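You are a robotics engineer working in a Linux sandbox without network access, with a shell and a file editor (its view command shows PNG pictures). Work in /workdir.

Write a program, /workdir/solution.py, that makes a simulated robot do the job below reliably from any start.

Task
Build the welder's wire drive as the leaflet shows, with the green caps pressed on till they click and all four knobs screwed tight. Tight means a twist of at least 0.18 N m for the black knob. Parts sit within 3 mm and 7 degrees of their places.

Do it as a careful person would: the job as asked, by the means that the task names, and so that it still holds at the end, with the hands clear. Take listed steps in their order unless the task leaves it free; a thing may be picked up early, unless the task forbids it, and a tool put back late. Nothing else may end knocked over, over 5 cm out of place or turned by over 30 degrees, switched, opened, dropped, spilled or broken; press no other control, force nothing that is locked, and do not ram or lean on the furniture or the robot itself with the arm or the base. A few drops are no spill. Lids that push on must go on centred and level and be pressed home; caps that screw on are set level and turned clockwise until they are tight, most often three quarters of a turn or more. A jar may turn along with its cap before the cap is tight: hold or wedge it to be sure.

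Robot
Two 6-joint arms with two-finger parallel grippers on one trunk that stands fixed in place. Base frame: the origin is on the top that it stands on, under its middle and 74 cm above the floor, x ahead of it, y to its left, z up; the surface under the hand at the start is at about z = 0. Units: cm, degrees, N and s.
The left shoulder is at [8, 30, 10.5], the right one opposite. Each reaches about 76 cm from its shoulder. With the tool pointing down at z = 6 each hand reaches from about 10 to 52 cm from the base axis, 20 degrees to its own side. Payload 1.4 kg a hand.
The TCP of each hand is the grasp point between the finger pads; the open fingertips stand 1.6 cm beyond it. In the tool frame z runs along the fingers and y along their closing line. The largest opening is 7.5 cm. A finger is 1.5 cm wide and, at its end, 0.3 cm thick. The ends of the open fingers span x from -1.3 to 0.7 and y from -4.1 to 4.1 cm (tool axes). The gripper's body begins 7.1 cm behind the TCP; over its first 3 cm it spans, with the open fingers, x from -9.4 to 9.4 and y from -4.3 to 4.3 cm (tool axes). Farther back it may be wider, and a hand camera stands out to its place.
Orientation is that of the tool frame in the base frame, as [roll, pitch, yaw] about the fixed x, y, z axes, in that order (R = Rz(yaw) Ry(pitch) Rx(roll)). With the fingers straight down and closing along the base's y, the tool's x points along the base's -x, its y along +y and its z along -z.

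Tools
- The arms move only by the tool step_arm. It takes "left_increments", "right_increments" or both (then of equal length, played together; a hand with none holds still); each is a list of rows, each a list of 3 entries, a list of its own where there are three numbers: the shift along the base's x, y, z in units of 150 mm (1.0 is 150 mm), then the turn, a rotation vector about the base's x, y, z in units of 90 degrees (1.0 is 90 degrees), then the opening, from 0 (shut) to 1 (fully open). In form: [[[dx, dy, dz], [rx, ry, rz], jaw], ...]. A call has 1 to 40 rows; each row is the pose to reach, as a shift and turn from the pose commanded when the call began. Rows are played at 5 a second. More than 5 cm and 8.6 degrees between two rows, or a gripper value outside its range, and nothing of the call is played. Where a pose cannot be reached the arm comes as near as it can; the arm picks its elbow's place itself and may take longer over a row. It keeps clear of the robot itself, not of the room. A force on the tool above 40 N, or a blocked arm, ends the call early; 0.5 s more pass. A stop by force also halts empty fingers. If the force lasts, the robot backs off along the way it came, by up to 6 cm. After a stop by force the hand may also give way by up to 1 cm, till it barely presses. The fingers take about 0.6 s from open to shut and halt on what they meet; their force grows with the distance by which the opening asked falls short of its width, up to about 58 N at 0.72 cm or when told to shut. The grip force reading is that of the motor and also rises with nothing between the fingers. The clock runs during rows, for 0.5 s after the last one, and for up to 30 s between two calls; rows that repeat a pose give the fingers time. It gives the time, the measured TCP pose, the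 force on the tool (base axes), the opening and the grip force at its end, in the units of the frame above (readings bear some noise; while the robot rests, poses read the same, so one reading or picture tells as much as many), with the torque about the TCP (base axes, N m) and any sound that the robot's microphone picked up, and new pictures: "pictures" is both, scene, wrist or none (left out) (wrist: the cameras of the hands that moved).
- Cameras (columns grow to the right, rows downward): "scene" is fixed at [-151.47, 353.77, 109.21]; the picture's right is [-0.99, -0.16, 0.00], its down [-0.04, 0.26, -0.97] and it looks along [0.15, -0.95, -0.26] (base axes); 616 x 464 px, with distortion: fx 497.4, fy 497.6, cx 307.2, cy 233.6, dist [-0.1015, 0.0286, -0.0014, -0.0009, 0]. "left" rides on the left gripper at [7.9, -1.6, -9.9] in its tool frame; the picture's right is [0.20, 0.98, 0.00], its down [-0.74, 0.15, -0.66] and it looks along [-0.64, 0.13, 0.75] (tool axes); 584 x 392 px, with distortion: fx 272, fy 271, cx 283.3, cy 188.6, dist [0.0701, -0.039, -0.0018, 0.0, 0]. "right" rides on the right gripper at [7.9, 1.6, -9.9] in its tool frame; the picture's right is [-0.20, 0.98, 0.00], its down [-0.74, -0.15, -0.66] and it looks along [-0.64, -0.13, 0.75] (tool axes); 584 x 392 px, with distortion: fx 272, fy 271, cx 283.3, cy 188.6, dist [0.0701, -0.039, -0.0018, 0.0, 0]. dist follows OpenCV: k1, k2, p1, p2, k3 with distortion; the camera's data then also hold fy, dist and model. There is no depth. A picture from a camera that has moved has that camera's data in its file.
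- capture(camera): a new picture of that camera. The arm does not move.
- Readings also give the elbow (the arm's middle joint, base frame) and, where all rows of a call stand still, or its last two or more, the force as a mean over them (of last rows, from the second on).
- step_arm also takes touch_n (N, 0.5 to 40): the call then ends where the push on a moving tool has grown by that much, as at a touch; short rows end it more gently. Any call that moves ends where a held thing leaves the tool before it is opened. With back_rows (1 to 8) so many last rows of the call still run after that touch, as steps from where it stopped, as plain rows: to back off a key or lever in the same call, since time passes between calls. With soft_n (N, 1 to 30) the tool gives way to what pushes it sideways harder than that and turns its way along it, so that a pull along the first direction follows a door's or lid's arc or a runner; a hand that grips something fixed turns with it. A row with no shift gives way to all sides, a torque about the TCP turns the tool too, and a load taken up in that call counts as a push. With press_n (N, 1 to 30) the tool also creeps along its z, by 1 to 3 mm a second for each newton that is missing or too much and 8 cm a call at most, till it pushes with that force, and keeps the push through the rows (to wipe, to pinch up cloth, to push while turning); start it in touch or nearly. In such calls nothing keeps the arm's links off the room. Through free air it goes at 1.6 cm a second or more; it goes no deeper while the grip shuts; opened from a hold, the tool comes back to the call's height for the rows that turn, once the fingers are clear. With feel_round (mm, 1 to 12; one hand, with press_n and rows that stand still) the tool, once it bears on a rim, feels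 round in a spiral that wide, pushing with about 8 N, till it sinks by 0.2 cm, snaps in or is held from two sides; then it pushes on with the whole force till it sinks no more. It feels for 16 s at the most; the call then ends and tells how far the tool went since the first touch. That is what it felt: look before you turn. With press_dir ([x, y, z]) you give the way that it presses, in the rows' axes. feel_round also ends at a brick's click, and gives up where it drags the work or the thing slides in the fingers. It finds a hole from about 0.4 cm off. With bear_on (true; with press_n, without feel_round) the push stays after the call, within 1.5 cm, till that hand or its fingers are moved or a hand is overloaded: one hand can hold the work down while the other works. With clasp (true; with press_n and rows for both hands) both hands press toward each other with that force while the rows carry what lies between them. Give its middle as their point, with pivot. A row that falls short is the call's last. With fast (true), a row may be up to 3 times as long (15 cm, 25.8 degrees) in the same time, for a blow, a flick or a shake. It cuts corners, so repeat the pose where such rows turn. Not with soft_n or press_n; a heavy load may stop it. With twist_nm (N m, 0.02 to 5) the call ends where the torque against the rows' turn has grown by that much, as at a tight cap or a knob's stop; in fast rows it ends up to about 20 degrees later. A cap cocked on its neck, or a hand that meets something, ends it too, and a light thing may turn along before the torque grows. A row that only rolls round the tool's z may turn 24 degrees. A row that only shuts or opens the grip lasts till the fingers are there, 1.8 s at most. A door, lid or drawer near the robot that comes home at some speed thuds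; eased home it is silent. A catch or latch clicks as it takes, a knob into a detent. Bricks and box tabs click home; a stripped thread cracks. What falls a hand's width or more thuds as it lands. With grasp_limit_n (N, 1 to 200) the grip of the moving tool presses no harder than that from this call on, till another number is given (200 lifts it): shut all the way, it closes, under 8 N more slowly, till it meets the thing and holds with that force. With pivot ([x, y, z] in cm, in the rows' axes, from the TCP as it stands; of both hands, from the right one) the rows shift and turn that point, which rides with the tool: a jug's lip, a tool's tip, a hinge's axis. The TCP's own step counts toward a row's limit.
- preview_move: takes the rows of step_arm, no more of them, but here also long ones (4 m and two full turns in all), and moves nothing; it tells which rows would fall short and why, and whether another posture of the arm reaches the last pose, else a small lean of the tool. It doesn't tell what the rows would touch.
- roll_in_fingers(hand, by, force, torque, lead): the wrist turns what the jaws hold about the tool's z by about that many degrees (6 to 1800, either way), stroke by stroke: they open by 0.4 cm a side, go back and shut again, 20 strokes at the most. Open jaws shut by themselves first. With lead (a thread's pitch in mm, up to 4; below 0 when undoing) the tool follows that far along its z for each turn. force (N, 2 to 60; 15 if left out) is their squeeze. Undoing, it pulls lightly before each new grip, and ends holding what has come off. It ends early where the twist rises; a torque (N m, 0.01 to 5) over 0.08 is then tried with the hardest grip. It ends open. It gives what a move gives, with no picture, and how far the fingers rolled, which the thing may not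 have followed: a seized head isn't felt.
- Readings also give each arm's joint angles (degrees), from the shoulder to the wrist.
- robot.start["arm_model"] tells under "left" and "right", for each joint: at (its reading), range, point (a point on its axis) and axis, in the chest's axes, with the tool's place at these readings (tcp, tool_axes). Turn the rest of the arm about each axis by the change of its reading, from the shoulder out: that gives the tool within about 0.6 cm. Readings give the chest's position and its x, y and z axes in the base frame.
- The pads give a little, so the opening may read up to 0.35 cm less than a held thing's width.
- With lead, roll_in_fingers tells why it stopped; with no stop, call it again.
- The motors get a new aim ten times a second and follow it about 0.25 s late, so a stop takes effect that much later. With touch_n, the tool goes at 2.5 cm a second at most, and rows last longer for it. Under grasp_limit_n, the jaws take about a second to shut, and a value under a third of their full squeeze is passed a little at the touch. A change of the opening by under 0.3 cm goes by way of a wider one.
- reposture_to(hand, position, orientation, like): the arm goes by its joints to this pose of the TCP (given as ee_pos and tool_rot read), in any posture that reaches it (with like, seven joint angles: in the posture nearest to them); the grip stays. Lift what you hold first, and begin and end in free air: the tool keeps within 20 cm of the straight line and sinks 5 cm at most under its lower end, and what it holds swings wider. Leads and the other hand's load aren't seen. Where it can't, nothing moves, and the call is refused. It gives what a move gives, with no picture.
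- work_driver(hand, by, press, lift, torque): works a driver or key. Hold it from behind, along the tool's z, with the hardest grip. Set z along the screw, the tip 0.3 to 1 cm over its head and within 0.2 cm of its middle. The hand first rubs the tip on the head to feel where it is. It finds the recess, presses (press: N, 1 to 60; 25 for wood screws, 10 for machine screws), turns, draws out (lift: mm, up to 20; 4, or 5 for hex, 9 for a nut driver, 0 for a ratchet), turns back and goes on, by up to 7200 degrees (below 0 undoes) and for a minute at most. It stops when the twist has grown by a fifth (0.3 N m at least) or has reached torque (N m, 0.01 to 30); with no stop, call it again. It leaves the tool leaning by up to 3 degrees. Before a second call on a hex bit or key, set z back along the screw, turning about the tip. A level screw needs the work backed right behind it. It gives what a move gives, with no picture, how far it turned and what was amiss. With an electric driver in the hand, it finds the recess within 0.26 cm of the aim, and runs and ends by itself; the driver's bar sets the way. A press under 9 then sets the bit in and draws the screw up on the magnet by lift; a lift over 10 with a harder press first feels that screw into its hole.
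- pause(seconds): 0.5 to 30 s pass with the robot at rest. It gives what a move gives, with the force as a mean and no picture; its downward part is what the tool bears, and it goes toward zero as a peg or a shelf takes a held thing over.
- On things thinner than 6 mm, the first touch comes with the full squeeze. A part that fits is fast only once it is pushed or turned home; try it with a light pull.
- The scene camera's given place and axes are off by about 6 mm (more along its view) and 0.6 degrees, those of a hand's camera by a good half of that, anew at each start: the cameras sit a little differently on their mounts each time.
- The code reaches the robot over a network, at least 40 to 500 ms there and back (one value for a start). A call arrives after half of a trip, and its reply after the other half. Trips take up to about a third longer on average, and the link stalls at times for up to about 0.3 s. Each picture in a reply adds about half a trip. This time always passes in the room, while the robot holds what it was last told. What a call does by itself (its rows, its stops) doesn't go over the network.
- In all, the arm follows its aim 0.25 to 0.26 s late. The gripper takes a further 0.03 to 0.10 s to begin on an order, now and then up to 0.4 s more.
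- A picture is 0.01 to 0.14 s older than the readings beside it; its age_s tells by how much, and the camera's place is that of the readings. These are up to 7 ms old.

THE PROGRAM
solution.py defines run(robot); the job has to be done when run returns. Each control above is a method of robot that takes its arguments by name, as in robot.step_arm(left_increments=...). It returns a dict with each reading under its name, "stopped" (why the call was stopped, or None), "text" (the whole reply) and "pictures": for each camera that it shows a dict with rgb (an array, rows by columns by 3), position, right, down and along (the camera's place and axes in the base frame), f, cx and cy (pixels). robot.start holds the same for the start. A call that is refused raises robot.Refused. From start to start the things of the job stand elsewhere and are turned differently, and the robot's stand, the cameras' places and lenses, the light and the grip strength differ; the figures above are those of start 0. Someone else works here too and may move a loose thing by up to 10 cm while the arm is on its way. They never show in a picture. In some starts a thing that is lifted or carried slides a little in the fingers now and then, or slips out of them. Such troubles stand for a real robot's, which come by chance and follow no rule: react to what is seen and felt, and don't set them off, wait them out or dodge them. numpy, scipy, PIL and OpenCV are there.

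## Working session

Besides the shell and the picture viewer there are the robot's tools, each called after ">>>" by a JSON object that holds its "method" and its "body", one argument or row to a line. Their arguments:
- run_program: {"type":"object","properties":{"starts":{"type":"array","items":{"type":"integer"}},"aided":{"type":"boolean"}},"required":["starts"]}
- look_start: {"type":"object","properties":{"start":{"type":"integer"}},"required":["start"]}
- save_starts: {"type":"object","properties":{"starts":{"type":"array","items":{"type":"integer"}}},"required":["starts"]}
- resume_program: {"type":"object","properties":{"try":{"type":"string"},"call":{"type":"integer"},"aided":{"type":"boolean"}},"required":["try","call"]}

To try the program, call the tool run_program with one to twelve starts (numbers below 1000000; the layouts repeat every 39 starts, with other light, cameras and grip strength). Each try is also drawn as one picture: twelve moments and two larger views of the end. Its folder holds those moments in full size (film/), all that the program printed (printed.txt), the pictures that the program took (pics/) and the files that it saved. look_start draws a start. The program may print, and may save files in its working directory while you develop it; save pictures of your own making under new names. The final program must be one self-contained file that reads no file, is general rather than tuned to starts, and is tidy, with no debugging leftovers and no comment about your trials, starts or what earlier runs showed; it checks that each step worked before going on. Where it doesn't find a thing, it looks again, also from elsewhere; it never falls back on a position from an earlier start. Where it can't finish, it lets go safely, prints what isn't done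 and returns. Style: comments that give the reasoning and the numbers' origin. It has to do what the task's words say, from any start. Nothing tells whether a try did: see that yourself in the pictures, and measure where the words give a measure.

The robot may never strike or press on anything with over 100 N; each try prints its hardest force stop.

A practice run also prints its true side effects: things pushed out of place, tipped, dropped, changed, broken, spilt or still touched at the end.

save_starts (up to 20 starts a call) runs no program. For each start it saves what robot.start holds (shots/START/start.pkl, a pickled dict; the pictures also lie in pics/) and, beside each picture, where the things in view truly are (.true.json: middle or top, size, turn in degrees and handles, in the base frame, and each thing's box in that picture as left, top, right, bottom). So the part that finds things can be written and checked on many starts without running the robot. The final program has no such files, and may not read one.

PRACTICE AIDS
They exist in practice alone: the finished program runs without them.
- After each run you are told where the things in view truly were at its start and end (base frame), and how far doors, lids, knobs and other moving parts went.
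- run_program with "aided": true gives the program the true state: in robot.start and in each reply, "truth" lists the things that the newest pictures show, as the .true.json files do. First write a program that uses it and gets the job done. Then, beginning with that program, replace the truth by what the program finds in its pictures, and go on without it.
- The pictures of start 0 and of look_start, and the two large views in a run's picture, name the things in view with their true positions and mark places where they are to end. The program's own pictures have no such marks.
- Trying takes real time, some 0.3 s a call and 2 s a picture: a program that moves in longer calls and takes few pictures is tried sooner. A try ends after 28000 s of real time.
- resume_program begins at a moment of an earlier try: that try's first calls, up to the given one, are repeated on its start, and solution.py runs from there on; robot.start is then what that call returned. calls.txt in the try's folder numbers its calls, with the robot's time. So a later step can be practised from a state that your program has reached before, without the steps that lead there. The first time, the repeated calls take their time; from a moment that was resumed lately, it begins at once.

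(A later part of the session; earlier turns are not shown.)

```bash
cd /workdir && cat src/d_view.py src/f_find.py src/b_shape.py
```

```text
# ----------------------------------------------------------------------------
# Pictures, and fitting a shape's edges to them.
# ----------------------------------------------------------------------------
def moved(T, change, about):
    """T after a small move: a turn (last three numbers) about a point, then a shift."""
    return shifted(turned(T, rot(change[3:]), about), change[:3])


def spread_of(shift, turn, arm=(0, 0, 0)):
    """Columns of one-sigma moves: shifts, and turns about a point that lies `arm` behind the thing."""
    spread = np.eye(6)
    spread[:3, 3:] = np.radians(np.cross(np.eye(3), arm).T)
    return spread * np.r_[np.broadcast_to(shift, 3), np.broadcast_to(turn, 3)]


# Colours as log(red / green) and log(blue / green), measured in pictures. Shade hardly changes these ratios.
COLOURS = np.array([(-0.2, -0.1), (0.25, -0.42), (-0.03, 0.03), (-0.79, -0.52), (-0.34, 0.55), (1.1, -0.15),
                    (0.15, -1.0), (0.56, -0.73), (0.17, -0.73)], np.float32)
MAT, WOOD, GREY, GREEN, BLUE, RED, YELLOW, ORANGE, BRASS, HIDDEN = range(10)


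def disc(radius):
    return cv2.getStructuringElement(cv2.MORPH_ELLIPSE, (2 * int(radius) + 1,) * 2)


def grown(mask, radius):
    return cv2.dilate(mask.astype(np.uint8), disc(radius)) > 0


def opened(mask, radius):
    """The mask without all that is thinner than a disc."""
    return grown(~grown(~mask, radius), radius)


def painted(size, polygons):
    """A mask of that width and height with the hulls of these sets of pixels filled."""
    mask = np.zeros(tuple(size)[::-1], np.uint8)
    for pixels in polygons:
        cv2.fillConvexPoly(mask, cv2.convexHull(np.round(pixels * 16).astype(np.int32)), 1, shift=4)
    return mask > 0


def patches(mask):
    """The number of each cell's connected patch, and that patch's area."""
    _, numbers, stats, _ = cv2.connectedComponentsWithStats(mask.astype(np.uint8), connectivity=4)
    return numbers, stats[numbers, cv2.CC_STAT_AREA] * mask


class Match:
    """A fitted pose, its information matrix, and how much of the edge length was found."""

    def __init__(self, T, information=None, support=0.0, length=0.0):
        self.T, self.information, self.support, self.length = T, information, support, length


class View:
    """A picture with the pose and the colour cast of its camera."""

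    def __init__(self, picture, camera, cast=0.0):
        self.camera, self.cast = camera, cast
        self.focal = np.array([picture["f"], picture["fy"]])
        self.centre = np.array([picture["cx"], picture["cy"]])
        self.lens = picture["dist"]
        self.rgb = cv2.GaussianBlur(np.asarray(picture["rgb"], np.float32), (0, 0), 0.6)
        self.size = np.array(self.rgb.shape[1::-1])
        self.slopes = [cv2.Scharr(self.rgb, -1, *order, scale=1 / 32) for order in ((1, 0), (0, 1))]
        self.grain = float(np.median(np.linalg.norm(self.slopes[0][::4, ::4], axis=2)))

    @property
    def eye(self):
        return self.camera[:3, 3]

    def seen_from(self, camera):
        view = copy.copy(self)
        view.camera = camera
        return view

    def ratios(self):
        logs = np.log(self.rgb + 4)  # the offset keeps the grain of black things from looking like colour
        return logs[..., ::2] - logs[..., 1:2] - self.cast

    def colours(self, hidden):
        """The nearest colour of each pixel, or HIDDEN where that mask is set."""
        nearest = np.argmax(self.ratios @ COLOURS.T - np.sum(COLOURS ** 2, 1) / 2, 2)
        # Glare bleaches yellow and orange to nearly the colour of wood, whose hue lies between theirs.
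        bleached, (red, blue) = (nearest == WOOD) & (self.rgb[..., 0] > 225), self.ratios.transpose(2, 0, 1)
        return np.select([hidden, bleached & (red > 0.3), bleached & (red < -0.15 * blue)], [HIDDEN, ORANGE, YELLOW], nearest)

    def silhouette(self, shape, T):
        return painted(self.size, [self.project(apply(T, solid)) for solid in shape.solids])

    def sample(self, image, points, outside):
        pixels = np.round(self.project(points)).astype(int)
        inside = np.clip(pixels, 0, self.size - 1)
        return np.where((inside == pixels).all(-1), image[inside[..., 1], inside[..., 0]], outside)

    def scale(self, point):
        """Pixels to a cm at that point."""
        return self.focal[0] / max((point - self.eye) @ self.camera[:3, 2], 1.0)

    def across(self, one, other):
        """How far apart two points are across the line of sight, which a picture tells to a millimetre."""
        return norm(np.cross(one - other, unit(other - self.eye)))

    def at_height(self, pixel, z):
        ray = self.rays(pixel)
        return self.eye + ray * (z - self.eye[2]) / min(ray[2], -0.01)

    def distort(self, flat):
        k1, k2, p1, p2, k3 = self.lens
        x, y = flat[..., 0], flat[..., 1]
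        r2 = np.minimum(x * x + y * y, 2.0)  # beyond the picture's corners the series folds back
        scale = 1 + r2 * (k1 + r2 * (k2 + r2 * k3))
        return np.stack([x * scale + 2 * p1 * x * y + p2 * (r2 + 2 * x * x),
                         y * scale + 2 * p2 * x * y + p1 * (r2 + 2 * y * y)], -1)

    def project(self, points):
        local = (points - self.eye) @ self.camera[:3, :3]
        flat = np.clip(local[..., :2] / np.maximum(local[..., 2:], 1e-3), -5, 5)
        return self.distort(flat) * self.focal + self.centre

    def rays(self, pixels):
        flat = seen = (np.asarray(pixels, float) - self.centre) / self.focal
        for _ in range(4):
            flat = flat + seen - self.distort(flat)
        return unit(np.concatenate([flat, np.ones_like(flat[..., :1])], -1)) @ self.camera[:3, :3].T

    def shows(self, points, blockers=(), border=3):
        """Which points lie in the picture and behind none of the (shape, pose, margin) blockers."""
        pixels = self.project(points)
        shown = ((pixels > border) & (pixels < self.size - 1 - border)).all(1)
        for shape, T, margin in blockers:
            back = inv(T)
            shown[shown] = ~shape.hides(apply(back, points[shown]), apply(back, self.eye), margin)
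        return shown

    def outline(self, shape, T, blockers):
        """The visible edge samples: their points, pixels, normals and lengths in pixels."""
        points, strokes = shape.edges_from(apply(inv(T), self.eye))
        points, strokes = apply(T, points), strokes @ T[:3, :3].T
        shown = self.shows(points, blockers)
        pixels = self.project(points[shown])
        along = self.project(points[shown] + strokes[shown]) - pixels
        return points[shown], pixels, unit(along)[:, ::-1] * [1, -1], np.linalg.norm(along, axis=1)

    def crossings(self, pixels, normals, reach):
        """Offsets and strengths (0 to 1) of the clearest edges that cross each search line."""
        offsets = np.arange(-reach - 0.5, reach + 0.6, 0.5)
        grid = (pixels[:, None] + normals[:, None] * offsets[:, None]).astype(np.float32)
        dx, dy = (cv2.remap(slope, grid, None, cv2.INTER_CUBIC) for slope in self.slopes)
        nx, ny = normals.T.astype(np.float32)[:, :, None, None]
        across = np.linalg.norm(dx * nx + dy * ny, axis=2)
        along = np.linalg.norm(dx * ny - dy * nx, axis=2)[:, 1:-1]
        before, here, after = across[:, :-2], across[:, 1:-1], across[:, 2:]
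        # An edge counts by how far it stands out of the grain and of the shading at that brightness.
        bright = cv2.remap(self.rgb, grid, None, cv2.INTER_LINEAR).mean(2)[:, 1:-1]
        clear = np.maximum(here - along - self.grain, 0) * ((here > before) & (here >= after))
        strength = clear / (clear + 1.5 + self.grain + 0.05 * bright)
        exact = offsets[1:-1] + 0.25 * (after - before) / np.maximum(2 * here - before - after, 1e-6)
        best = np.argsort(-strength, axis=1)[:, :min(2 + int(reach / 3), 7)]
        return np.take_along_axis(exact, best, 1), np.take_along_axis(strength, best, 1)

    def fit(self, shape, T, spread, blockers=()):
        """Lay a shape's edges on the picture's, from the guess T with the doubts `spread`.

        The first round searches the whole range of doubt from many random starts; later rounds
        only polish. Each sample is drawn softly to the edges near it, so gaps and clutter do no harm.
        """
        about = apply(T, shape.middle)
        count = spread.shape[1]
        state = np.zeros(count)
        for first in (True, False, False):
            change = spread @ state
            points, pixels, normals, lengths = self.outline(shape, moved(T, change, about), blockers)
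            if len(points) < 8:
                return Match(T)
            push = np.stack([np.sum((self.project(points + 0.01 * axis) - pixels) * normals, 1) * 100
                             for axis in (X, Y, Z)], 1)
            effect = np.hstack([push, np.radians(np.cross(points - about - change[:3], push))])
            lever = effect @ spread
            reach = np.clip(2.5 * np.median(np.linalg.norm(lever, axis=1)) + 2, 3, 30) if first else 3
            offsets, strengths = self.crossings(pixels, normals, reach)
            weights = lengths / 5  # errors along an edge are alike over about five pixels

            def pull(steps, blur):
                misses = (offsets - (steps @ lever.T)[..., None]).astype(np.float32)
                return strengths * np.exp(-np.minimum(0.5 * (misses / np.float32(blur)) ** 2, 30))

            def merit(steps, blur):
                return np.log(0.15 + pull(steps, blur).max(2)) @ weights - 0.5 * np.sum((state + steps) ** 2, 1)

            steps, blur = np.zeros((1, count)), max(reach / 7, 1.0)
            if reach > 3:
                steps = np.vstack([steps, np.random.default_rng(0).normal(size=(int(30 * reach), count))])
                steps = steps[np.argsort(-merit(steps, blur))[:int(reach)]]
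            for blur in np.geomspace(blur, 0.7, 9 if first else 4):
                shares = pull(steps, blur)
                shares *= (weights / (0.15 + shares.sum(2)))[..., None] / blur ** 2
                stiffness = (lever.T * shares.sum(2)[:, None]) @ lever + np.eye(count)
                force = np.sum(shares * offsets, 2) @ lever - state
                steps = np.linalg.solve(stiffness, force[..., None])[..., 0]
            best = np.argmax(merit(steps, 0.8))
            state = state + steps[best]
        found = pull(steps[best][None], 1.0)[0].max(1)
        return Match(moved(T, spread @ state, about), (effect.T * shares[best].sum(1)) @ effect,
                     float(found @ lengths / lengths.sum()), float(lengths.sum()))


# ----------------------------------------------------------------------------
# Finding things in a picture: first by colour and silhouette, then exactly by their edges.
# ----------------------------------------------------------------------------
# The colours of each family of look-alikes, with its kinds.
FAMILIES = (((BLUE,), ("arm",)), ((RED,), ("tensioner",)), ((GREEN,), ("cap",)),
            ((YELLOW, ORANGE, BRASS), ("yellow", "orange", "pinion")), ((GREY,), ("gear", "steel", "roller", "knob")))
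FAMILY = {kind: family for family in FAMILIES for kind in family[1]}
COLOURED = {"arm": 2, "tensioner": 1}  # these have bare metal or black after so many solids


class Part:
    """A part at the pose T, last measured from `distance` away."""

    def __init__(self, kind, T, distance=0.0, score=1.0):
        self.kind, self.T, self.distance, self.score = kind, T, distance, score
        self.lead = 0.0  # the log odds against its being something else, or lying otherwise
        self.failures = 0

    def resembles(self, other):
        return self.kind == other.kind and np.less(gap(nearest(self.kind, other.T, self.T), self.T), (2, 40)).all()

    @property
    def shape(self):
        return SHAPES[self.kind]

    @property
    def middle(self):
        return apply(self.T, self.shape.middle)

    @property
    def on_body(self):
        return self.middle[2] > PLATE_HEIGHT - 1

    @property
    def rest(self):
        return int(np.argmax(rests(self.kind)[:, 2, :3] @ self.T[2, :3]))


def find_plate(view, colours):
    """The pose of the plate, a grey oblong with bare table round it, both ways round. Empty if there is none."""
    step = 0.5
    plane = grid(*(np.arange(-50, 50, step) + at for at in view.eye[:2]), [PLATE_HEIGHT])[:, :, 0]
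    colours = view.sample(colours, plane, HIDDEN)
    evidence = np.select([colours == GREY, colours != HIDDEN], [0.3, -1]).astype(np.float32)
    offsets, guesses = grid(*[np.arange(-34, 35) * step] * 2, [0])[:, :, 0], []
    for turn in range(-90, 90, 6):
        outside = (abs(offsets @ rot(Z, turn)) - BODY.solids[0].max(0))[..., :2].max(2)
        template = np.where(outside < 0, 1, -1.0 * (outside < 3)).astype(np.float32)
        _, score, _, (column, row) = cv2.minMaxLoc(cv2.matchTemplate(evidence, template, cv2.TM_CCORR))
        guesses.append((score, turn, plane[row + 34, column + 34]))
    score, turn, middle = max(guesses, key=lambda guess: guess[0])
    # A whole plate scores 1400; the corner of a larger grey thing gets a third of that.
    return [pose(rot(Z, turn + half), middle) for half in (0, 180) if score > 520]


def find_body(view, fingers):
    """Search a picture for the body. If that fails, the camera may look some degrees higher or lower than is known."""
    colours, best = view.colours(grown(view.silhouette(*fingers[:2]), 5)), Match(None)
    for pitch in 0, 5, -5, 10, -10:
        pitched = view.seen_from(view.camera @ pose(rot(X, pitch)))
        for T in find_plate(pitched, colours) if best.support < 0.45 else []:
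            T = view.camera @ inv(pitched.camera) @ T
            spread = np.c_[spread_of(0.4, 3), np.r_[0.05 * (T[:3, 3] - view.eye), 0, 0, 0]]  # its distance is least sure
            match = view.fit(BODY, view.fit(BODY, T, spread, [fingers]).T, spread / 2, [fingers])
            best = max(best, match, key=lambda match: match.support)
    return best


def family_mask(colours, family):
    """The pixels of a family's colours, with bores, inserts and highlights filled in."""
    mask = np.isin(colours, family[0])
    if BRASS in family[0]:
        mask |= (colours == WOOD) & (patches(colours == WOOD)[1] < 3000)  # pale brass has the colour of wood
    return grown(opened(mask | (patches(~mask)[1] < 900), 1), 1) & (colours != HIDDEN)


def thick_points(mask):
    """The middles of a mask's blobs with their half thickness in pixels, the thickest first."""
    depth = cv2.distanceTransform(np.pad(mask, 1).astype(np.uint8), cv2.DIST_L2, 5)[1:-1, 1:-1]
    rows, columns = np.nonzero((depth >= cv2.dilate(depth, disc(6))) & (depth > 2.5))
    points = []
    for n in np.argsort(-depth[rows, columns]):
        pixel = np.array([columns[n], rows[n]], float)
        if all(norm(pixel - other) > 1.5 * half for other, half in points):
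            points.append((pixel, depth[rows[n], columns[n]]))
    return points


class Blob:
    """A blob with its surroundings at 8 pixels a cm, to lay silhouettes on."""

    HALF = 64  # pixels; enough for the longest part

    def __init__(self, view, colours, own, pixel, reach, point):
        numbers, _ = patches(own & painted(view.size, [pixel + circle(reach, 0)[:, :2]]))
        members = np.argwhere(numbers == numbers[int(pixel[1]), int(pixel[0])])
        self.pixel, self.size = members.mean(0)[::-1], len(members) ** 0.5
        self.view, self.zoom = view, 8 / view.scale(point)
        layers = np.dstack([own, own | (colours == GREY), colours != HIDDEN]).astype(np.float32)
        warp = np.c_[self.zoom * np.eye(2), self.HALF - self.zoom * self.pixel]
        self.layers = cv2.warpAffine(layers, warp, (2 * self.HALF + 1,) * 2)

    def masks(self, kind, T):
        """The coloured area and the whole silhouette of a part, in a square round the blob's centroid."""
        view, shape = self.view, SHAPES[kind]
        pixels = np.clip((view.project(apply(T, shape.corners)) - self.pixel) * self.zoom, -self.HALF, self.HALF)
        half = int(abs(pixels).max()) + 6
        polygons = np.split(pixels + half, np.cumsum([len(solid) for solid in shape.solids[:-1]]))
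        count, size = COLOURED.get(kind, len(polygons)), (2 * half + 1,) * 2
        coloured, plain = painted(size, polygons[:count]), painted(size, polygons[count:])
        # The plain solids hide the coloured ones if they are on the camera's side.
        in_front = T[:3, 0] @ (view.eye - T[:3, 3]) > 0 and (coloured & ~plain).any()
        return coloured & ~plain if in_front else coloured, coloured | plain

    def overlap(self, kind, T):
        """Overlap over union of a part laid on the blob's centroid, and the pixel that its middle then has."""
        coloured, whole = self.masks(kind, T)
        offset = len(whole) // 2 - np.argwhere(coloured).mean(0)[::-1]
        own, solid, shown = cv2.getRectSubPix(self.layers, whole.shape, tuple(self.HALF + offset)).transpose(2, 0, 1)
        rim = grown(whole, 5) & ~whole
        union = whole.sum() + 2 * own[rim].sum() + 0.7 * (1 - shown[rim]).sum()
        return np.where(coloured, own, solid)[whole].sum() / union, self.pixel + offset / self.zoom

    def odds(self, part, match):
        """The log odds that the blob is this fitted part. The weights are a logistic fit to labelled pictures."""
        coloured, whole = self.masks(part.kind, part.T)
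        own, solid, shown = cv2.getRectSubPix(self.layers, whole.shape, (self.HALF, self.HALF)).transpose(2, 0, 1)
        near = grown(whole, 1)
        filled, spilt = np.where(coloured, own, solid)[whole].mean(), own[grown(whole, 5) & ~near].mean()
        return (16 * (filled - spilt) - 2 * shown[near & ~whole].mean() + match.support * (18.6 + min(match.length / self.size, 14))
                + 3.1 * telltale(self.view, part) + 2 * part.T[2, 2] - 22.4)


def lightness(view, colours):
    """The brightness of each pixel against that of the mat. Wood is a quarter brighter; black things stay under 0.8."""
    levels = (view.rgb[..., 1] / np.where(colours == WOOD, 1.25, 1))[colours <= WOOD]
    return view.rgb.mean(2) / np.median(levels if len(levels) else view.rgb)


def likely_kinds(view, light, kinds, pixel, half):
    """Narrow a family down by the tint within `half` pixels of a blob's middle."""
    inner = painted(view.size, [pixel + circle(0.85 * half, 0)[:, :2]])
    (red, blue), light = np.median(view.ratios[inner], 0), np.median(light[inner])
    if "orange" in kinds:
        return ["orange"] if red > -0.47 * blue else ["yellow", "pinion"]
    if "knob" in kinds:
        return ["gear"] * int(light > 0.9) + ["steel"] * int(light > 0.55) + ["knob", "roller"] * int(light < 0.95)
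    return kinds


def telltale(view, part):
    """Evidence from the end of a part that faces the camera, of about -1 to 1.

    A knob shows its brass thread, which a black roller lacks. A cap shows a dark bore at its lower end only.
    """
    facing = part.T[:3, 2] @ unit(view.eye - part.middle)
    z, sureness = 2 * part.shape.middle[2] * (facing > 0), min(4 * facing ** 2, 1)

    def contrast(image, *radii):
        inner, outer = (np.median(view.sample(image, apply(part.T, circle(radius, z)), 0)) for radius in radii)
        return np.clip((inner - outer) / 0.15 - 1, -sureness, 1)

    if part.kind == "cap":
        bore = contrast(-np.log(view.rgb[..., 1] + 4), 0.2, 0.6)
        return 1.5 * bore if facing < 0 else -2 * max(bore, 0)
    return contrast(view.ratios @ [1, -1], 0.47, 0.85) if part.kind == "knob" else 0


# ----------------------------------------------------------------------------
# Shapes: unions of convex solids. One model serves for seeing and for keeping clear.
# ----------------------------------------------------------------------------
def box(xs, ys, zs):
    return np.array(list(itertools.product(xs, ys, zs)), float)


def circle(radius, z, count=24):
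    """A closed level outline round the z axis; the radius may vary from corner to corner."""
    turn = np.linspace(0, 2 * np.pi, count + 1)
    radius = np.resize(radius, count + 1)
    return np.stack([radius * np.cos(turn), radius * np.sin(turn), np.full(count + 1, z)], 1)


def lathed(profile, at=(0, 0, 0), axis=Z):
    """The corners of a round solid, from (radius, height) pairs."""
    count = 24 if max(radius for radius, _ in profile) > 0.6 else 14
    rings = np.vstack([circle(radius, z, count)[:-1] for radius, z in profile])
    return apply(pose(swing(Z, axis), at), rings)


def rod(radius, start, end, at=(0, 0, 0), axis=Z):
    return lathed([(radius, start), (radius, end)], at, axis)


class Shape:
    """Convex solids, and lines drawn on their faces, with points sampled along all edges."""

    def __init__(self, solids, lines=(), step=0.2):
        self.solids = solids
        edges, planes = [], []
        for corners in solids:
            hull = ConvexHull(corners)
            normals = hull.equations[:, :3]
            planes.append(np.unique(hull.equations.round(4), axis=0))
            for face, opposite in np.argwhere(hull.neighbors > np.arange(len(normals))[:, None]):
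                one, other = normals[face], normals[hull.neighbors[face, opposite]]
                if one @ other < 0.9999:
                    edges.append((*corners[np.delete(hull.simplices[face], opposite)], one, other))
        edges += [(a, b, normal, normal) for line, normal in lines for a, b in zip(line, line[1:])]
        self.planes = np.vstack(planes)
        self.firsts = np.cumsum([0] + [len(p) for p in planes[:-1]])
        start, end, one, other = np.array(edges).transpose(1, 0, 2)
        length = np.linalg.norm(end - start, axis=1)
        counts = np.maximum(np.round(length / step), 1).astype(int)
        edge = np.repeat(np.arange(len(edges)), counts)
        along = np.concatenate([(np.arange(n) + 0.5) / n for n in counts])
        points = start[edge] + along[:, None] * (end - start)[edge]
        # An edge does not show where it is buried, or where another solid carries a face on flush.
        out, across = unit(one + other)[edge], unit(one - other)[edge]
        buried, covered, left, right = (self.distance(points + 0.02 * way) < -0.005
                                        for way in (0, out, across, -across))
        shown = ~buried & (covered | ~(left | right))
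        self.points, edge = points[shown], edge[shown]
        self.strokes = ((end - start) / counts[:, None])[edge]
        self.sides = np.stack([one[edge], other[edge]])
        # The facets of a round solid meet at under 30 degrees and show only in its outline.
        bend = np.sum(one * other, axis=1)[edge]
        self.sharp = (bend < 0.86) | (bend > 0.9999)
        self.corners = np.vstack(solids)
        self.middle = (self.corners.min(0) + self.corners.max(0)) / 2
        self.radius = np.linalg.norm(self.corners - self.middle, axis=1).max()

    def distance(self, points):
        """How far outside the points are at least; below 0 inside."""
        heights = points @ self.planes[:, :3].T + self.planes[:, 3]
        return np.maximum.reduceat(heights, self.firsts, axis=1).min(1)

    def hides(self, points, eye, grown=-0.03):
        """Whether the line from each point to the eye passes through the shape."""
        way = unit(points - eye)
        near = np.linalg.norm(np.cross(way, self.middle - eye), axis=1) < self.radius + 2 * abs(grown)
        start = points[near] @ self.planes[:, :3].T + self.planes[:, 3] - grown
        drop = start - (self.planes @ [*eye, 1] - grown) + 1e-12
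        cut = start / drop
        enters = np.maximum.reduceat(np.where(drop > 0, cut, 0), self.firsts, axis=1)
        leaves = np.minimum.reduceat(np.where(drop < 0, cut, 1), self.firsts, axis=1)
        near[near] = (np.maximum(enters, 0) < np.minimum(leaves, 1)).any(1)
        return near

    def edges_from(self, eye):
        """The sample points that show as edges from there, with their strokes."""
        facing = np.sum(self.sides * (eye - self.points), axis=2) > 0
        chosen = np.flatnonzero((facing[0] != facing[1]) | (self.sharp & facing[0]))
        chosen = chosen[~self.hides(self.points[chosen], eye)]
        return self.points[chosen], self.strokes[chosen]
```

```bash
cd /workdir && cat src/c_models.py src/x_dev.py src/x_full.py dev.py
```

```text
# ----------------------------------------------------------------------------
# The gripper, measured from its outline in the hand cameras. The left one mirrors the right.
# ----------------------------------------------------------------------------
BLADE = np.vstack([box((-0.43, 0.63), (0, 0.26), [1.4]), box((-1.53, 0.62), (0, 0.48), [0.24]),
                   box((-2.46, 0.6), (0, 0.71), [-1.15])])
HEEL = np.vstack([BLADE[-4:], (-6.34, 0.35, -4.74), (-4.6, 2.2, -5.5), (-5.1, 1, -6.5)])
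FINGERS = {
    1: [BLADE, np.vstack([HEEL, (0.61, 2.51, -5.5), (0.62, 0.43, -6.23), box((-5.1, 0.62), [2.49], [-6.23])]),
        box((-8, -2.8), (0, 2.5), (-7.8, -6.8))],
    -1: [BLADE, np.vstack([HEEL, (0.58, 2.33, -5), (0.36, 0.43, -6.93), box((-5.1, 0.36), [2.52], [-6.93])]),
         box((-1.79, 0.64), (-3.53, 1), (-7.3, -6.46))]}
RAIL = box((-8, 0.23), (-3.61, 3.61), (-9.7, -7.22))
TIP = 1.55  # the fingers touch things a little beyond their outline
COARSE = 19


@functools.lru_cache(maxsize=None)
def gripper(width, mirror):
    """The fingers at an opening, with their rail. Black on black, they show only in outline."""
    solids = [(solid + width / 2 * Y) * [1, side, 1] for side in FINGERS for solid in FINGERS[side]]
    shape = Shape([solid * [1, mirror, 1] for solid in solids + [RAIL]], step=0.3)
    shape.sharp[:] = False
    return shape


@functools.lru_cache(maxsize=None)
def hand_balls(width, mirror=0):
    """The whole hand as balls (x, y, z, radius): fine ones on the blades, then COARSE ones behind. Found by touching the table."""
    finger = []
    for z in TIP - 0.14, 1.0, 0.55, 0, -0.7, -1.6, -2.8, -4.2, -5.8:
        radius = np.interp(z, (-5.5, -1.15, 1.4), (1.25, 0.36, 0.15))
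        back = np.interp(z, (-4.74, -1.15, TIP), (-6.34, -2.46, -0.75))
        finger += [(x, width / 2 + radius, z, radius) for x in np.linspace(back + 1.4 * radius, 0.65 - radius, 4)]
    heels = [(-8.8, side * (width / 2 + 1.2), -6.3, 1.35) for side in (1, -1)]
    rail = [(x, y, -8.3, 1.6) for x in (-7.9, -5.6, -3.2, -0.9) for y in (-2.9, 0, 2.9)]
    motor = [(-4.4, 0, z, 3.1) for z in (-12, -16)]
    camera = [(8.3, 1.7 * mirror, -10.9, 1.8), (5, mirror, -12, 1.6), (1.5, 0, -12.5, 1.6)]
    return np.vstack([finger, np.array(finger) * [1, -1, 1, 1], heels, rail, motor, camera])


# ----------------------------------------------------------------------------
# The drive's body, measured in pictures. Its frame: the middle of the plate's top, x to the back.
# ----------------------------------------------------------------------------
PLATE_HEIGHT = 6.2
DRIVE_POST, PIVOT_POST, PINION_POST = np.array([(-2.44, 3.6, 0), (3.96, 8.21, 0), (-4.96, 0, 0)])
TENSIONER_FRAME, OUTER_FRAME, MIDDLE_FRAME = np.array([(4.68, 3.6, 0), (-0.54, 8, 0), (-0.54, 0, 0)])
ARM_HEADING = -123.0
SHOULDER, POST_TOP, PINION_POST_TOP = 2.55, 3.64, 2.21
THREAD_START, THREAD_END = 3.08, 2.36  # a knob slips down to the first height and is tight at the second


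def ledge(half_length, inner, height):
    """A bar along x at y = inner, whose top slopes inward as a lead-in."""
    return np.vstack([box((-half_length, half_length), [inner], (0, height - 0.16)),
                      box((-half_length, half_length), [inner + 0.27], (0, height))])


def frame(at, half_x, half_y, height):
    bars = [ledge(half_x, half_y - 0.27, height), ledge(half_y, half_x - 0.27, height)]
    return [apply(pose(rot(Z, 90 * n), at), bars[n % 2]) for n in range(4)]


def body_solids():
    side = frame(OUTER_FRAME, 0.95, 1.35, 0.72) + frame(TENSIONER_FRAME, 1.67, 1.16, 0.46)
    for post in DRIVE_POST, PIVOT_POST:
        side += [rod(0.485, 0, SHOULDER, post), rod(0.37, SHOULDER, POST_TOP, post)]
    for turn in 0, 180:
        stop = pose(rot(Z, ARM_HEADING), PIVOT_POST) @ pose(rot(Z, turn), 2.2 * X)
        side.append(apply(stop, ledge(0.4, 0.9, 0.52)))
    middle = [box((-7.96, 7.94), (-10.45, 10.45), (-0.81, -0.1)), rod(0.485, 0, PINION_POST_TOP, PINION_POST)]
    return middle + frame(MIDDLE_FRAME, 0.95, 1.05, 0.72) + side + [solid * [1, -1, 1] for solid in side]


BODY = Shape(body_solids(), step=0.4)
HOUSING = Shape([box((-6.4, 6.4), (-7.8, 7.8), (-PLATE_HEIGHT, -0.8)), rod(2.22, 6, 11.3, -3.47 * Z, X)], step=2)
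BULK = Shape(BODY.solids[:1] + HOUSING.solids, step=2)


# ----------------------------------------------------------------------------
# The parts, measured likewise. Each stands upright on the origin, as it will sit on the body.
# ----------------------------------------------------------------------------
def bore(radius, top):
    return [(circle(radius, top), Z), (circle(radius, 0), -Z)]


def toothed(count, radius):
    root = radius - 0.31
    tooth = np.vstack([box([root - 0.04], (-0.18, 0.18), (0, 1.2)), box([radius], (-0.1, 0.1), (0, 1.2))])
    return [rod(root, 0, 1.2)] + [tooth @ rot(Z, 360 * n / count) for n in range(count)]


def nose(start, end, axis):
    return lathed([(0.28, start), (0.28, end - 0.4), (0.1, end)], 1.82 * Z, axis)


LOBES = (1.41, 1.32, 1.28, 1.32)  # a knob's radius, six times round
SHAPES = {
    "gear": Shape(toothed(24, 2.54), bore(0.55, 1.2)),
    "pinion": Shape(toothed(20, 2.13) + [rod(1.09, 1.2, 2.37)], bore(0.56, 2.37)),
    "arm": Shape([rod(1.09, 0, 2.39), np.vstack([box([0.5], (-0.8, 0.8), (0, 1.15)), rod(0.8, 0, 1.15, 5.5 * X)]),
                  lathed([(0.4, 1.15), (0.4, 3.18), (0.31, 3.3)], 5.5 * X)], bore(0.57, 2.39)),
    "tensioner": Shape([box((-1.29, 1.29), (-0.78, 0.78), (0, 1.9)), rod(0.22, -2.54, -1.29, 0.72 * Z, X),
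                        rod(0.48, 1.29, 2.4, 1.29 * Z, X), rod(0.74, 2.4, 3.12, 1.29 * Z, X)]),
    "yellow": Shape([box((-0.98, 0.98), (-0.59, 0.59), (0.03, 2.68)), rod(0.3, -1.58, -0.98, 1.82 * Z, X), nose(0.98, 2.42, X)]),
    "orange": Shape([box((-0.67, 0.67), (-0.59, 0.59), (0, 2.69)), nose(0.67, 1.48, X), nose(0.67, 1.48, -X)]),
    "steel": Shape([rod(1.84, 0.06, 0.48), rod(1.55, 0.1, 1.1), rod(1.84, 0.77, 1.18)], bore(0.56, 1.18)),
    "roller": Shape([rod(1.5, 0.05, 1.17)], bore(0.46, 1.17)),
    "cap": Shape([lathed([(0.8, 0.03), (0.8, 1.19), (0.4, 1.3)])], bore(0.4, 0)[1:]),
    "knob": Shape([rod(0.87, 0, 0.5), np.vstack([circle(radius, z)[:-1] for radius, z in (
        (1.21, 0.5), (LOBES, 0.68), (LOBES, 1.55), (1.21, 1.8))])], bore(0.41, 1.8) + bore(0.56, 1.8))}
SHAPES["knob"].sharp &= abs(SHAPES["knob"].sides[..., 2]).max(0) > 0.99  # black lobes show only in outline

KIT = {"pinion": 1, "gear": 2, "arm": 2, "tensioner": 2, "yellow": 2, "orange": 1, "steel": 2, "roller": 2, "cap": 2, "knob": 4}
DISCS = ("gear", "steel", "roller")
ROUND = (*DISCS, "pinion", "cap", "knob")
# The sides that can face up when a part lies loose; the first is as it is built in.
UPS = {**{kind: [Z, Y] for kind in DISCS}, "pinion": [Z, Y, unit((0, 1.17, -1.04)), -Z], "cap": [Z, Y, -Z], "knob": [Z, Y, -Z],
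       "orange": [Z, Y, -Z], "yellow": [Z, Y, -Y, -Z], "tensioner": [Z, Y, -Y, -Z], "arm": [Z, Y, -Y, -Z]}
# Where fingers may pinch: (point between them, closing line, width, that point's x on the pad and depth from the tip, cost).
# The heights keep the tips off the floor and above the frames. Pinches along x serve to right a lying part, and those
# that cost 3 only to get a part out of a tight spot.
PINCHES = {
    **{kind: [(z * Z, Y, width, (0, 0.35), cost) for z, cost in ((0.65, 0), (0.9, 0.4))]
       for kind, width in (("gear", 4.9), ("steel", 3.7), ("roller", 3.0))},
    "pinion": [(0.65 * Z, Y, 4.1, (0, 0.35), 0.1), (1.9 * Z, Y, 2.2, (0, 0.4), 0)],
    "cap": [(0.8 * Z, Y, 1.6, (0, 0.45), 0), (0.9 * Z, Y, 1.6, (0, 0.35), 0.4), (0.5 * Z, Y, 1.6, (0, 0.3), 0.8),
            *((z * Z, rot(X, tilt) @ Y, 1.8, (0.3, 0.35), 3) for z in (0.45, 0.85) for tilt in range(-24, 25, 12))],
    "knob": [(1.1 * Z, Y, 2.8, (0, 0.6), 0), (1.1 * Z, Y, 2.8, (0, 0.35), 0.3)],
    "arm": [(1.9 * Z, rot(Z, turn) @ Y, 2.2, (0, 0.45), 0.3) for turn in range(18, 180, 18)] + [(1.5 * Z, Y, 2.2, (0, 0.7), 0)],
    **{kind: [(z * Z, Y, width, (0, 0.6), 0), (end, X, length, (-0.35, 0.42), 1.5), (end, X, length, (0.3, 0.28), 2.5)]
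       for kind, z, width, end, length in (("tensioner", 1.5, 1.6, (0.33, 0, 0.85), 5.7), ("yellow", 1.9, 1.2, (0.48, 0, 1.86), 4.0),
                                           ("orange", 1.9, 1.2, (0, 0, 1.86), 3.0))}}
# More pinches of that last sort: (point, closing line, width).
MAKESHIFTS = {"yellow": [(0.65 * Z, X, 2.0), (1.35 * Z, Z, 2.7)], "orange": [(0.65 * Z, X, 1.4), (1.35 * Z, Z, 2.7)],
              "tensioner": [(0.95 * Z, Z, 1.9)], "cap": [(0.65 * Z, Z, 1.3)], "knob": [(0.9 * Z, Z, 1.8)],
              "arm": [((3.5, 0, 0.7), Y, 1.6), (1.2 * Z, Z, 2.4)] + [((5.5, 0, 2.7), line, 0.85) for line in circle(1, 0, 16)[:8]]}


@functools.lru_cache(maxsize=None)
def rests(kind):
    """The part's poses at rest on the plane z = 0: on that face of its hull which brings its mass lowest."""
    shape = SHAPES[kind]
    mass = np.average([(s.min(0) + s.max(0)) / 2 for s in shape.solids], 0, [ConvexHull(s).volume for s in shape.solids])
    faces, poses = ConvexHull(shape.corners).equations, []
    for up in UPS[kind]:
        face = max(faces[faces[:, :3] @ up < -0.97], key=lambda face: face @ [*mass, 1])
        R = swing(up if kind in ROUND else -face[:3], Z)
        poses.append(pose(R, -R @ shape.middle * [1, 1, 0] - (shape.corners @ R[2]).min() * Z))
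    return np.array(poses)


def spins(step, span=360):
    return np.array([pose(rot(Z, turn)) for turn in np.arange(0, span, step)])


def likenesses(kind):
    """The turns about its upright axis that leave a part as it was."""
    return spins(15 if kind in ROUND else 180 if kind == "orange" else 360)


def nearest(kind, goal, T):
    """Of all poses in which such a part is at the goal, that nearest to T."""
    if kind in ROUND:
        return pose(swing(T[:3, 2], goal[:3, 2]) @ T[:3, :3], goal[:3, 3])
    return min(goal @ likenesses(kind), key=lambda like: gap(like, T)[1])


import pickle, time, os, traceback
NAME={'white drive gear':'gear','brass pinion':'pinion','grooved steel roller':'steel','black pressure roller':'roller','green axle cap':'cap','black knob':'knob','blue pressure arm':'arm','red tensioner':'tensioner','yellow wire guide':'yellow','orange middle guide':'orange'}
np.set_printoptions(precision=2,suppress=True,linewidth=200)
cv2.setNumThreads(1)
class Spy:
    """records calls, pictures and truth"""
    def __init__(s,robot):
        s.r=robot; s.start=robot.start; s.Refused=robot.Refused; s.f=open('rec.pkl','wb'); s.txt=open('log.txt','w',buffering=1); s.n=0; s.last=robot.start; s.truth=robot.start.get('truth'); s.npic=0
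        pickle.dump(('start',{},robot.start),s.f)
    def __getattr__(s,name):
        def call(**kw):
            o=getattr(s.r,name)(**kw)
            if name=='preview_move': s.asked=s.__dict__.get('asked',0)+1; return o
            s.n+=1; s.truth=o.get('truth') or s.truth
            for t in o.get('truth') or []:
                if t['name']=='wire drive body': s.by=t['centre'][1]
            if name!='capture': s.last=o
            else: s.npic+=1
            c=dict(o); c['pictures']={h:{**p,'rgb':cv2.imencode('.png',p['rgb'],[cv2.IMWRITE_PNG_COMPRESSION,1])[1]} for h,p in (o.get('pictures') or {}).items()}
            pickle.dump((name,kw,c),s.f); s.f.flush()
            extra=[l for l in o['text'].split('\n') if not l.startswith(('left_','right_','head pan','time','chest','left joints','right joints','stops so far','stopped in row'))]
            if name!='capture' and (extra or o['stopped']): log('   >>',o['stopped'],'|',' | '.join(extra))
            return o
        return call
    def pace(s):
        s.t0=s.__dict__.get('t0',time.time())
        if s.last['time']-s.r.start['time']>LIMIT or open('log.txt').read().count('TROUBLE')>TROUBLES: raise RuntimeError('dev limit')
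    def note(s,tag,data): pickle.dump(('note',tag,data),s.f)
def log(*a): print(f"{SPY.n} {SPY.last['time']:.0f}s c{time.process_time():.0f}",*a,file=SPY.txt)
def spy(robot):
    global SPY
    SPY=Spy(robot); old=Bench.notice
    def notice(self,arm,view,*a,**k):
        r=old(self,arm,view,*a,**k)
        SPY.note('notice',dict(n=SPY.n,h=arm.name,camera=view.camera,mount=arm.mount,w=arm.width,body=self.body,stands=[x.calibration.stand for x in self.arms],loose=[(p.kind,p.T,p.distance,p.score) for p in self.loose],built=[(p.kind,p.T) for p in self.built]))
        return r
    Bench.notice=notice
    return SPY
def save_map(bench,name='map.png'):
    f=bench.floor; im=np.zeros((*f.bare.shape,3),'uint8'); im[f.bare]=(70,110,70); im[f.board>0]=(80,140,180); im[f.blocked>0]=(90,90,90); im[f.tall>0]=(60,60,140); im[f.beyond>0]=(30,30,60); im[f.leaflet>0]=(160,60,160)
    for sh,T in bench.things(): im[cells_round(apply(T,sh.corners))]=(255,255,255)
    cv2.imwrite(name,im[70:][::-1,::-1])
def true_error(s,part):
    """true minus believed middle in body frame"""
    tr=SPY.truth or []
    c=[t for t in tr if NAME.get(t['name'])==part.kind]
    if not c or 'by' not in SPY.__dict__: return ''
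    m=apply(pose(None,(31.75,SPY.by,6.2))@inv(s.bench.body),part.middle); t=min(c,key=lambda t:norm(t['centre']-m))
    return f"TRUE {t['centre']-m} tilt {t['tilt']} yaw {t['yaw']}" if norm(t['centre']-m)<4 else ''
def save_state(s):
    b=s.bench; parts=b.loose+b.built; SPY.pace()
    if any(a.held for a in b.arms): return
    d=dict(body=b.body,floor=b.floor.__dict__,parts=[p.__dict__ for p in parts],nloose=len(b.loose),seats=[(parts.index(x.part) if x.part else None,x.done,x.T) for x in s.seats],used=[a.name for a in s.arms],by=SPY.__dict__.get('by'),mishaps=b.mishaps,n=SPY.n,clicks=s.link.clicks,
           arms=[dict(casts=a.casts,mount=a.mount,state=a.calibration.state,sightings=a.calibration.sightings,aim=a.aim,opening=a.opening) for a in b.arms],start={k:v for k,v in SPY.first.items()})
    d['start']['pictures']={h:d['start']['pictures'][h] for h in ('left','right')}
    import gzip; pickle.dump(d,gzip.open(f"state_{SPY.last['time']:.1f}.pkl",'wb',1)); log('STATE',SPY.last['time'],'call',SPY.n+SPY.__dict__.get('asked',0))
def restore(s,d):
    b=s.bench; b.body=d['body']; b.floor.__dict__.update(d['floor']); parts=[Part('gear',None) for p in d['parts']]; b.mishaps=d['mishaps']; s.link.clicks=d.get('clicks',0)
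    for p,x in zip(parts,d['parts']): p.__dict__.update(x)
    b.loose,b.built=parts[:d['nloose']],parts[d['nloose']:]
    for x,(n,done,T) in zip(s.seats,d['seats']): x.part,x.done,x.T=None if n is None else parts[n],done,T
    for a,x in zip(b.arms,d['arms']): a.mount,a.aim,a.opening=x['mount'],x['aim'],x['opening']; a.calibration.sightings=x['sightings']; a.casts=x.get('casts',a.casts); a.calibration.adopt(x['state'])
    s.arms=[a for n in d['used'] for a in b.arms if a.name==n]
def make(robot,cls):
    """a new job, or one restored from the saved state that fits the resumed moment"""
    import glob,gzip
    r=spy(robot); SPY.first=robot.start
    if robot.start['time']<1: return cls(r)
    now=robot.start; F=glob.glob(f"../*_{os.getcwd().split('_')[-1]}/state_*.pkl"); d=pickle.load(gzip.open(min(F,key=lambda f:(round(abs(float(f.split('_')[-1][:-4])+.05-now['time']),1),-os.path.getmtime(f))))); r.start=SPY.first=d['start']; s=cls(r); s.link.reply=now; SPY.note('first',d['start'])
    if d['by'] is not None: SPY.by=d['by']
    restore(s,d); return s
LIMIT,TROUBLES=3000,16
def run(robot):
    s=make(robot,Job)
    try: s.build(); print('ALL DONE')
    except Exception as e: log(traceback.format_exc()); print('EXC',e)
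    save_map(s.bench); log('END',sum(x.done for x in s.seats)); s.withdraw()
import os
os.environ['OMP_NUM_THREADS']=os.environ['OPENBLAS_NUM_THREADS']='1'
import glob,pickle,time,sys
for _f in sorted(glob.glob('/workdir/src/[a-w]_*.py')): exec(compile(open(_f).read(),_f,'exec'))
from mont import mont
np.set_printoptions(precision=2,suppress=True,linewidth=170)
def campose(p): return pose(Rotation.from_matrix(np.array([p['right'],p['down'],p['along']]).T).as_matrix(),p['position'])
def load(n): return pickle.load(open(f'/workdir/runs/{n}/log.pkl','rb'))
def draw(view,rgb,items,scale=2,box=None,gamma=1.0):
    im=(255*(rgb[:,:,::-1]/255.)**gamma).astype('uint8')
    x0,y0,x1,y1=[int(v) for v in box] if box is not None else (0,0,584,392)
    im=np.pad(im,((300,300),(300,300),(0,0)))[y0+300:y1+300,x0+300:x1+300]
    im=cv2.resize(im,None,fx=scale,fy=scale,interpolation=cv2.INTER_CUBIC)
    for shape,T,bl,col in items:
        for p in view.outline(shape,T,bl)[1]:
            cv2.circle(im,tuple(np.round(((p-[x0,y0]+.5)*scale-.5)*4).astype(int).tolist()),3 if scale>1.5 else 1,col,-1,cv2.LINE_AA,2)
    return np.ascontiguousarray(im[::-1,::-1])
def tune(make,P,free,obs,iters=6,prior=0.15,verbose=True):
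    """obs: groups sharing one pose error: dict(views=[(view,T0,arg,blockers)], about, spread, state)"""
    from scipy.spatial import cKDTree
    P0=dict(P); n=len(free)
    for it in range(iters):
        cache={}
        def shapes(arg):
            if arg not in cache:
                S=make(P,arg); D=[]
                key=lambda S:np.hstack([S.points,0.3*S.sides.sum(0)])
                for k in free:
                    S2=make({**P,k:P[k]+0.002},arg); d,i=cKDTree(key(S2)).query(key(S)); dd=S2.points[i]-S.points
                    t=unit(S.strokes); dd-=t*np.sum(dd*t,1,keepdims=True); dd[np.linalg.norm(dd,axis=1)>0.01]=0; D.append(dd/0.002)
                cache[arg]=S,np.array(D).reshape(n,-1,3) if n else np.zeros((0,len(S.points),3)),cKDTree(S.points)
            return cache[arg]
        H=np.eye(n)/prior**2; g=np.array([(P0[k]-P[k]) for k in free])/prior**2; back=[]; sup=[]
        blur=max(0.7,o_blur*0.7**it)
        for o in obs:
            m=o['spread'].shape[1]; A=np.zeros((n+m,n+m)); b=np.zeros(n+m); A[n:,n:]=np.eye(m); b[n:]=-o['state']; ch=o['spread']@o['state']
            for v,T0,arg,bl in o['views']:
                S,D,tree=shapes(arg); T=moved(T0,ch,o['about']); pts,px,nr,ln=v.outline(S,T,bl)
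                if len(pts)<5: continue
                idx=tree.query(apply(inv(T),pts))[1]
                push=np.stack([np.sum((v.project(pts+.01*a)-px)*nr,1)*100 for a in (X,Y,Z)],1)
                J=np.hstack([np.einsum('kni,ni->nk',D[:,idx],push@T[:3,:3]),np.hstack([push,np.radians(np.cross(pts-o['about']-ch[:3],push))])@o['spread']])
                off,st=v.crossings(px,nr,3*blur+1); sh=st*np.exp(-.5*np.minimum((off/blur)**2,60)); sup.append(sh.max(1)@ln/ln.sum())
                sh*=(ln/5/(0.15+sh.sum(1)))[:,None]/blur**2
                A+=(J.T*sh.sum(1))@J; b+=(sh*off).sum(1)@J
            K=np.linalg.inv(A[n:,n:]); H+=A[:n,:n]-A[:n,n:]@K@A[n:,:n]; g+=b[:n]-A[:n,n:]@K@b[n:]; back.append((K,A[n:,:n],b[n:]))
        d=np.linalg.solve(H,g)
        for k,x in zip(free,d): P[k]+=x
        for o,(K,B,b) in zip(obs,back): o['state']=o['state']+K@(b-B@d)
    if verbose: print('support',np.mean(sup).round(3),' '.join(f'{k}={P[k]:.3f}({s:.2f})' for k,s in zip(free,np.sqrt(np.diag(np.linalg.inv(H))))))
    return P
o_blur=1.5
MIR={'left':-1,'right':1}
def mount_of(shots,h):
    R=[]
    for s in [s for s in shots if s['h']==h][:6]:
        v=View(s['pic'],inv(s['T'])@campose(s['pic'])); G=gripper(round(s['w'],2),MIR[h]); M=v.fit(G,np.eye(4),spread_of(.3,.2,G.middle-v.eye)); R.append((M.support,inv(M.T)@v.camera))
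    return max(R,key=lambda r:r[0])[1],R
def fing(s,v,mount,g=.08): return (gripper(round(s['w'],1),MIR[s['h']]),v.camera@inv(mount),g)
NAME={'white drive gear':'gear','brass pinion':'pinion','grooved steel roller':'steel','black pressure roller':'roller','green axle cap':'cap','black knob':'knob','blue pressure arm':'arm','red tensioner':'tensioner','yellow wire guide':'yellow','orange middle guide':'orange'}
def rec(run):
    global LAST; LAST=int(run.split('start')[1])%39
    f=open(f'/workdir/runs/{run}/rec.pkl','rb'); calls=[]; notes=[]
    while True:
        try: r=pickle.load(f)
        except Exception: break
        (notes if r[0]=='note' else calls).append(r)
    return calls,notes
def pic_of(call):
    p=dict(next(iter(call[2]['pictures'].values())))
    if p['rgb'].ndim<3: p['rgb']=cv2.imdecode(p['rgb'],1)
    return p
class Fake:
    def __init__(s,start): s.start=start; s.Refused=KeyError; s.asked=0
    def preview_move(s,**k): s.asked+=1; return dict(text="every row")
def true_body(calls):
    n=[t for c in calls for t in c[2].get('truth') or []]
    return pose(None,(31.75,([t['centre'][1] for t in n if t['name']=='wire drive body']+[y for y,L in {15:[0],0:[8],-5:[7,17,19,22,31,35,36],-15:[3,9,10,14,15,16,24,26,28,34,37,38],-35:[2,4,5,11,12,18,20,30,33],-45:[23,29]}.items() if LAST in L]+[5])[0],6.2))
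def runs(*pats): return [os.path.basename(p) for pat in pats for p in sorted(glob.glob(f'/workdir/runs/{pat}'),key=lambda p:(p.split('start')[0],int(p.split('start')[1])))]
def crop(v,pic,point,cm,items=(),size=200,text=None):
    c=v.project(point); R=max(int(cm*v.scale(point)),8); c=np.clip(np.round(c),R-290,np.array([584,392])+290-R)
    im=cv2.resize(draw(v,pic['rgb'],items,size/2/R,(*(c-R),*(c+R)),.75),(size,size))
    if text:
        for i,t in enumerate(text.split('\n')): cv2.putText(im,t,(2,12+13*i),0,.42,(0,0,0),3); cv2.putText(im,t,(2,12+13*i),0,.42,(0,255,255),1)
    return im
def job_at(run,n,calls=None):
    """the job as saved last before call n, with that call's readings"""
    import gzip
    calls=calls or rec(run)[0]; t=[c[2]['time'] for c in calls[:n+1] if c[0]!='capture'][-1]
    F=sorted(glob.glob(f'/workdir/runs/{run}/state_*.pkl'),key=lambda f:float(f.split('_')[-1][:-4])); F=[f for f in F if float(f.split('_')[-1][:-4])<=t+.05] or F[:1]
    d=pickle.load(gzip.open(F[-1])); s=Job(Fake(d['start'])); src=open('/workdir/src/x_dev.py').read(); exec(src[src.index('def restore'):src.index('def make')],globals()); restore(s,d)
    s.link.reply=[c[2] for c in calls[:n+1] if c[0]!='capture'][-1]; return s
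def log(*a): pass
```

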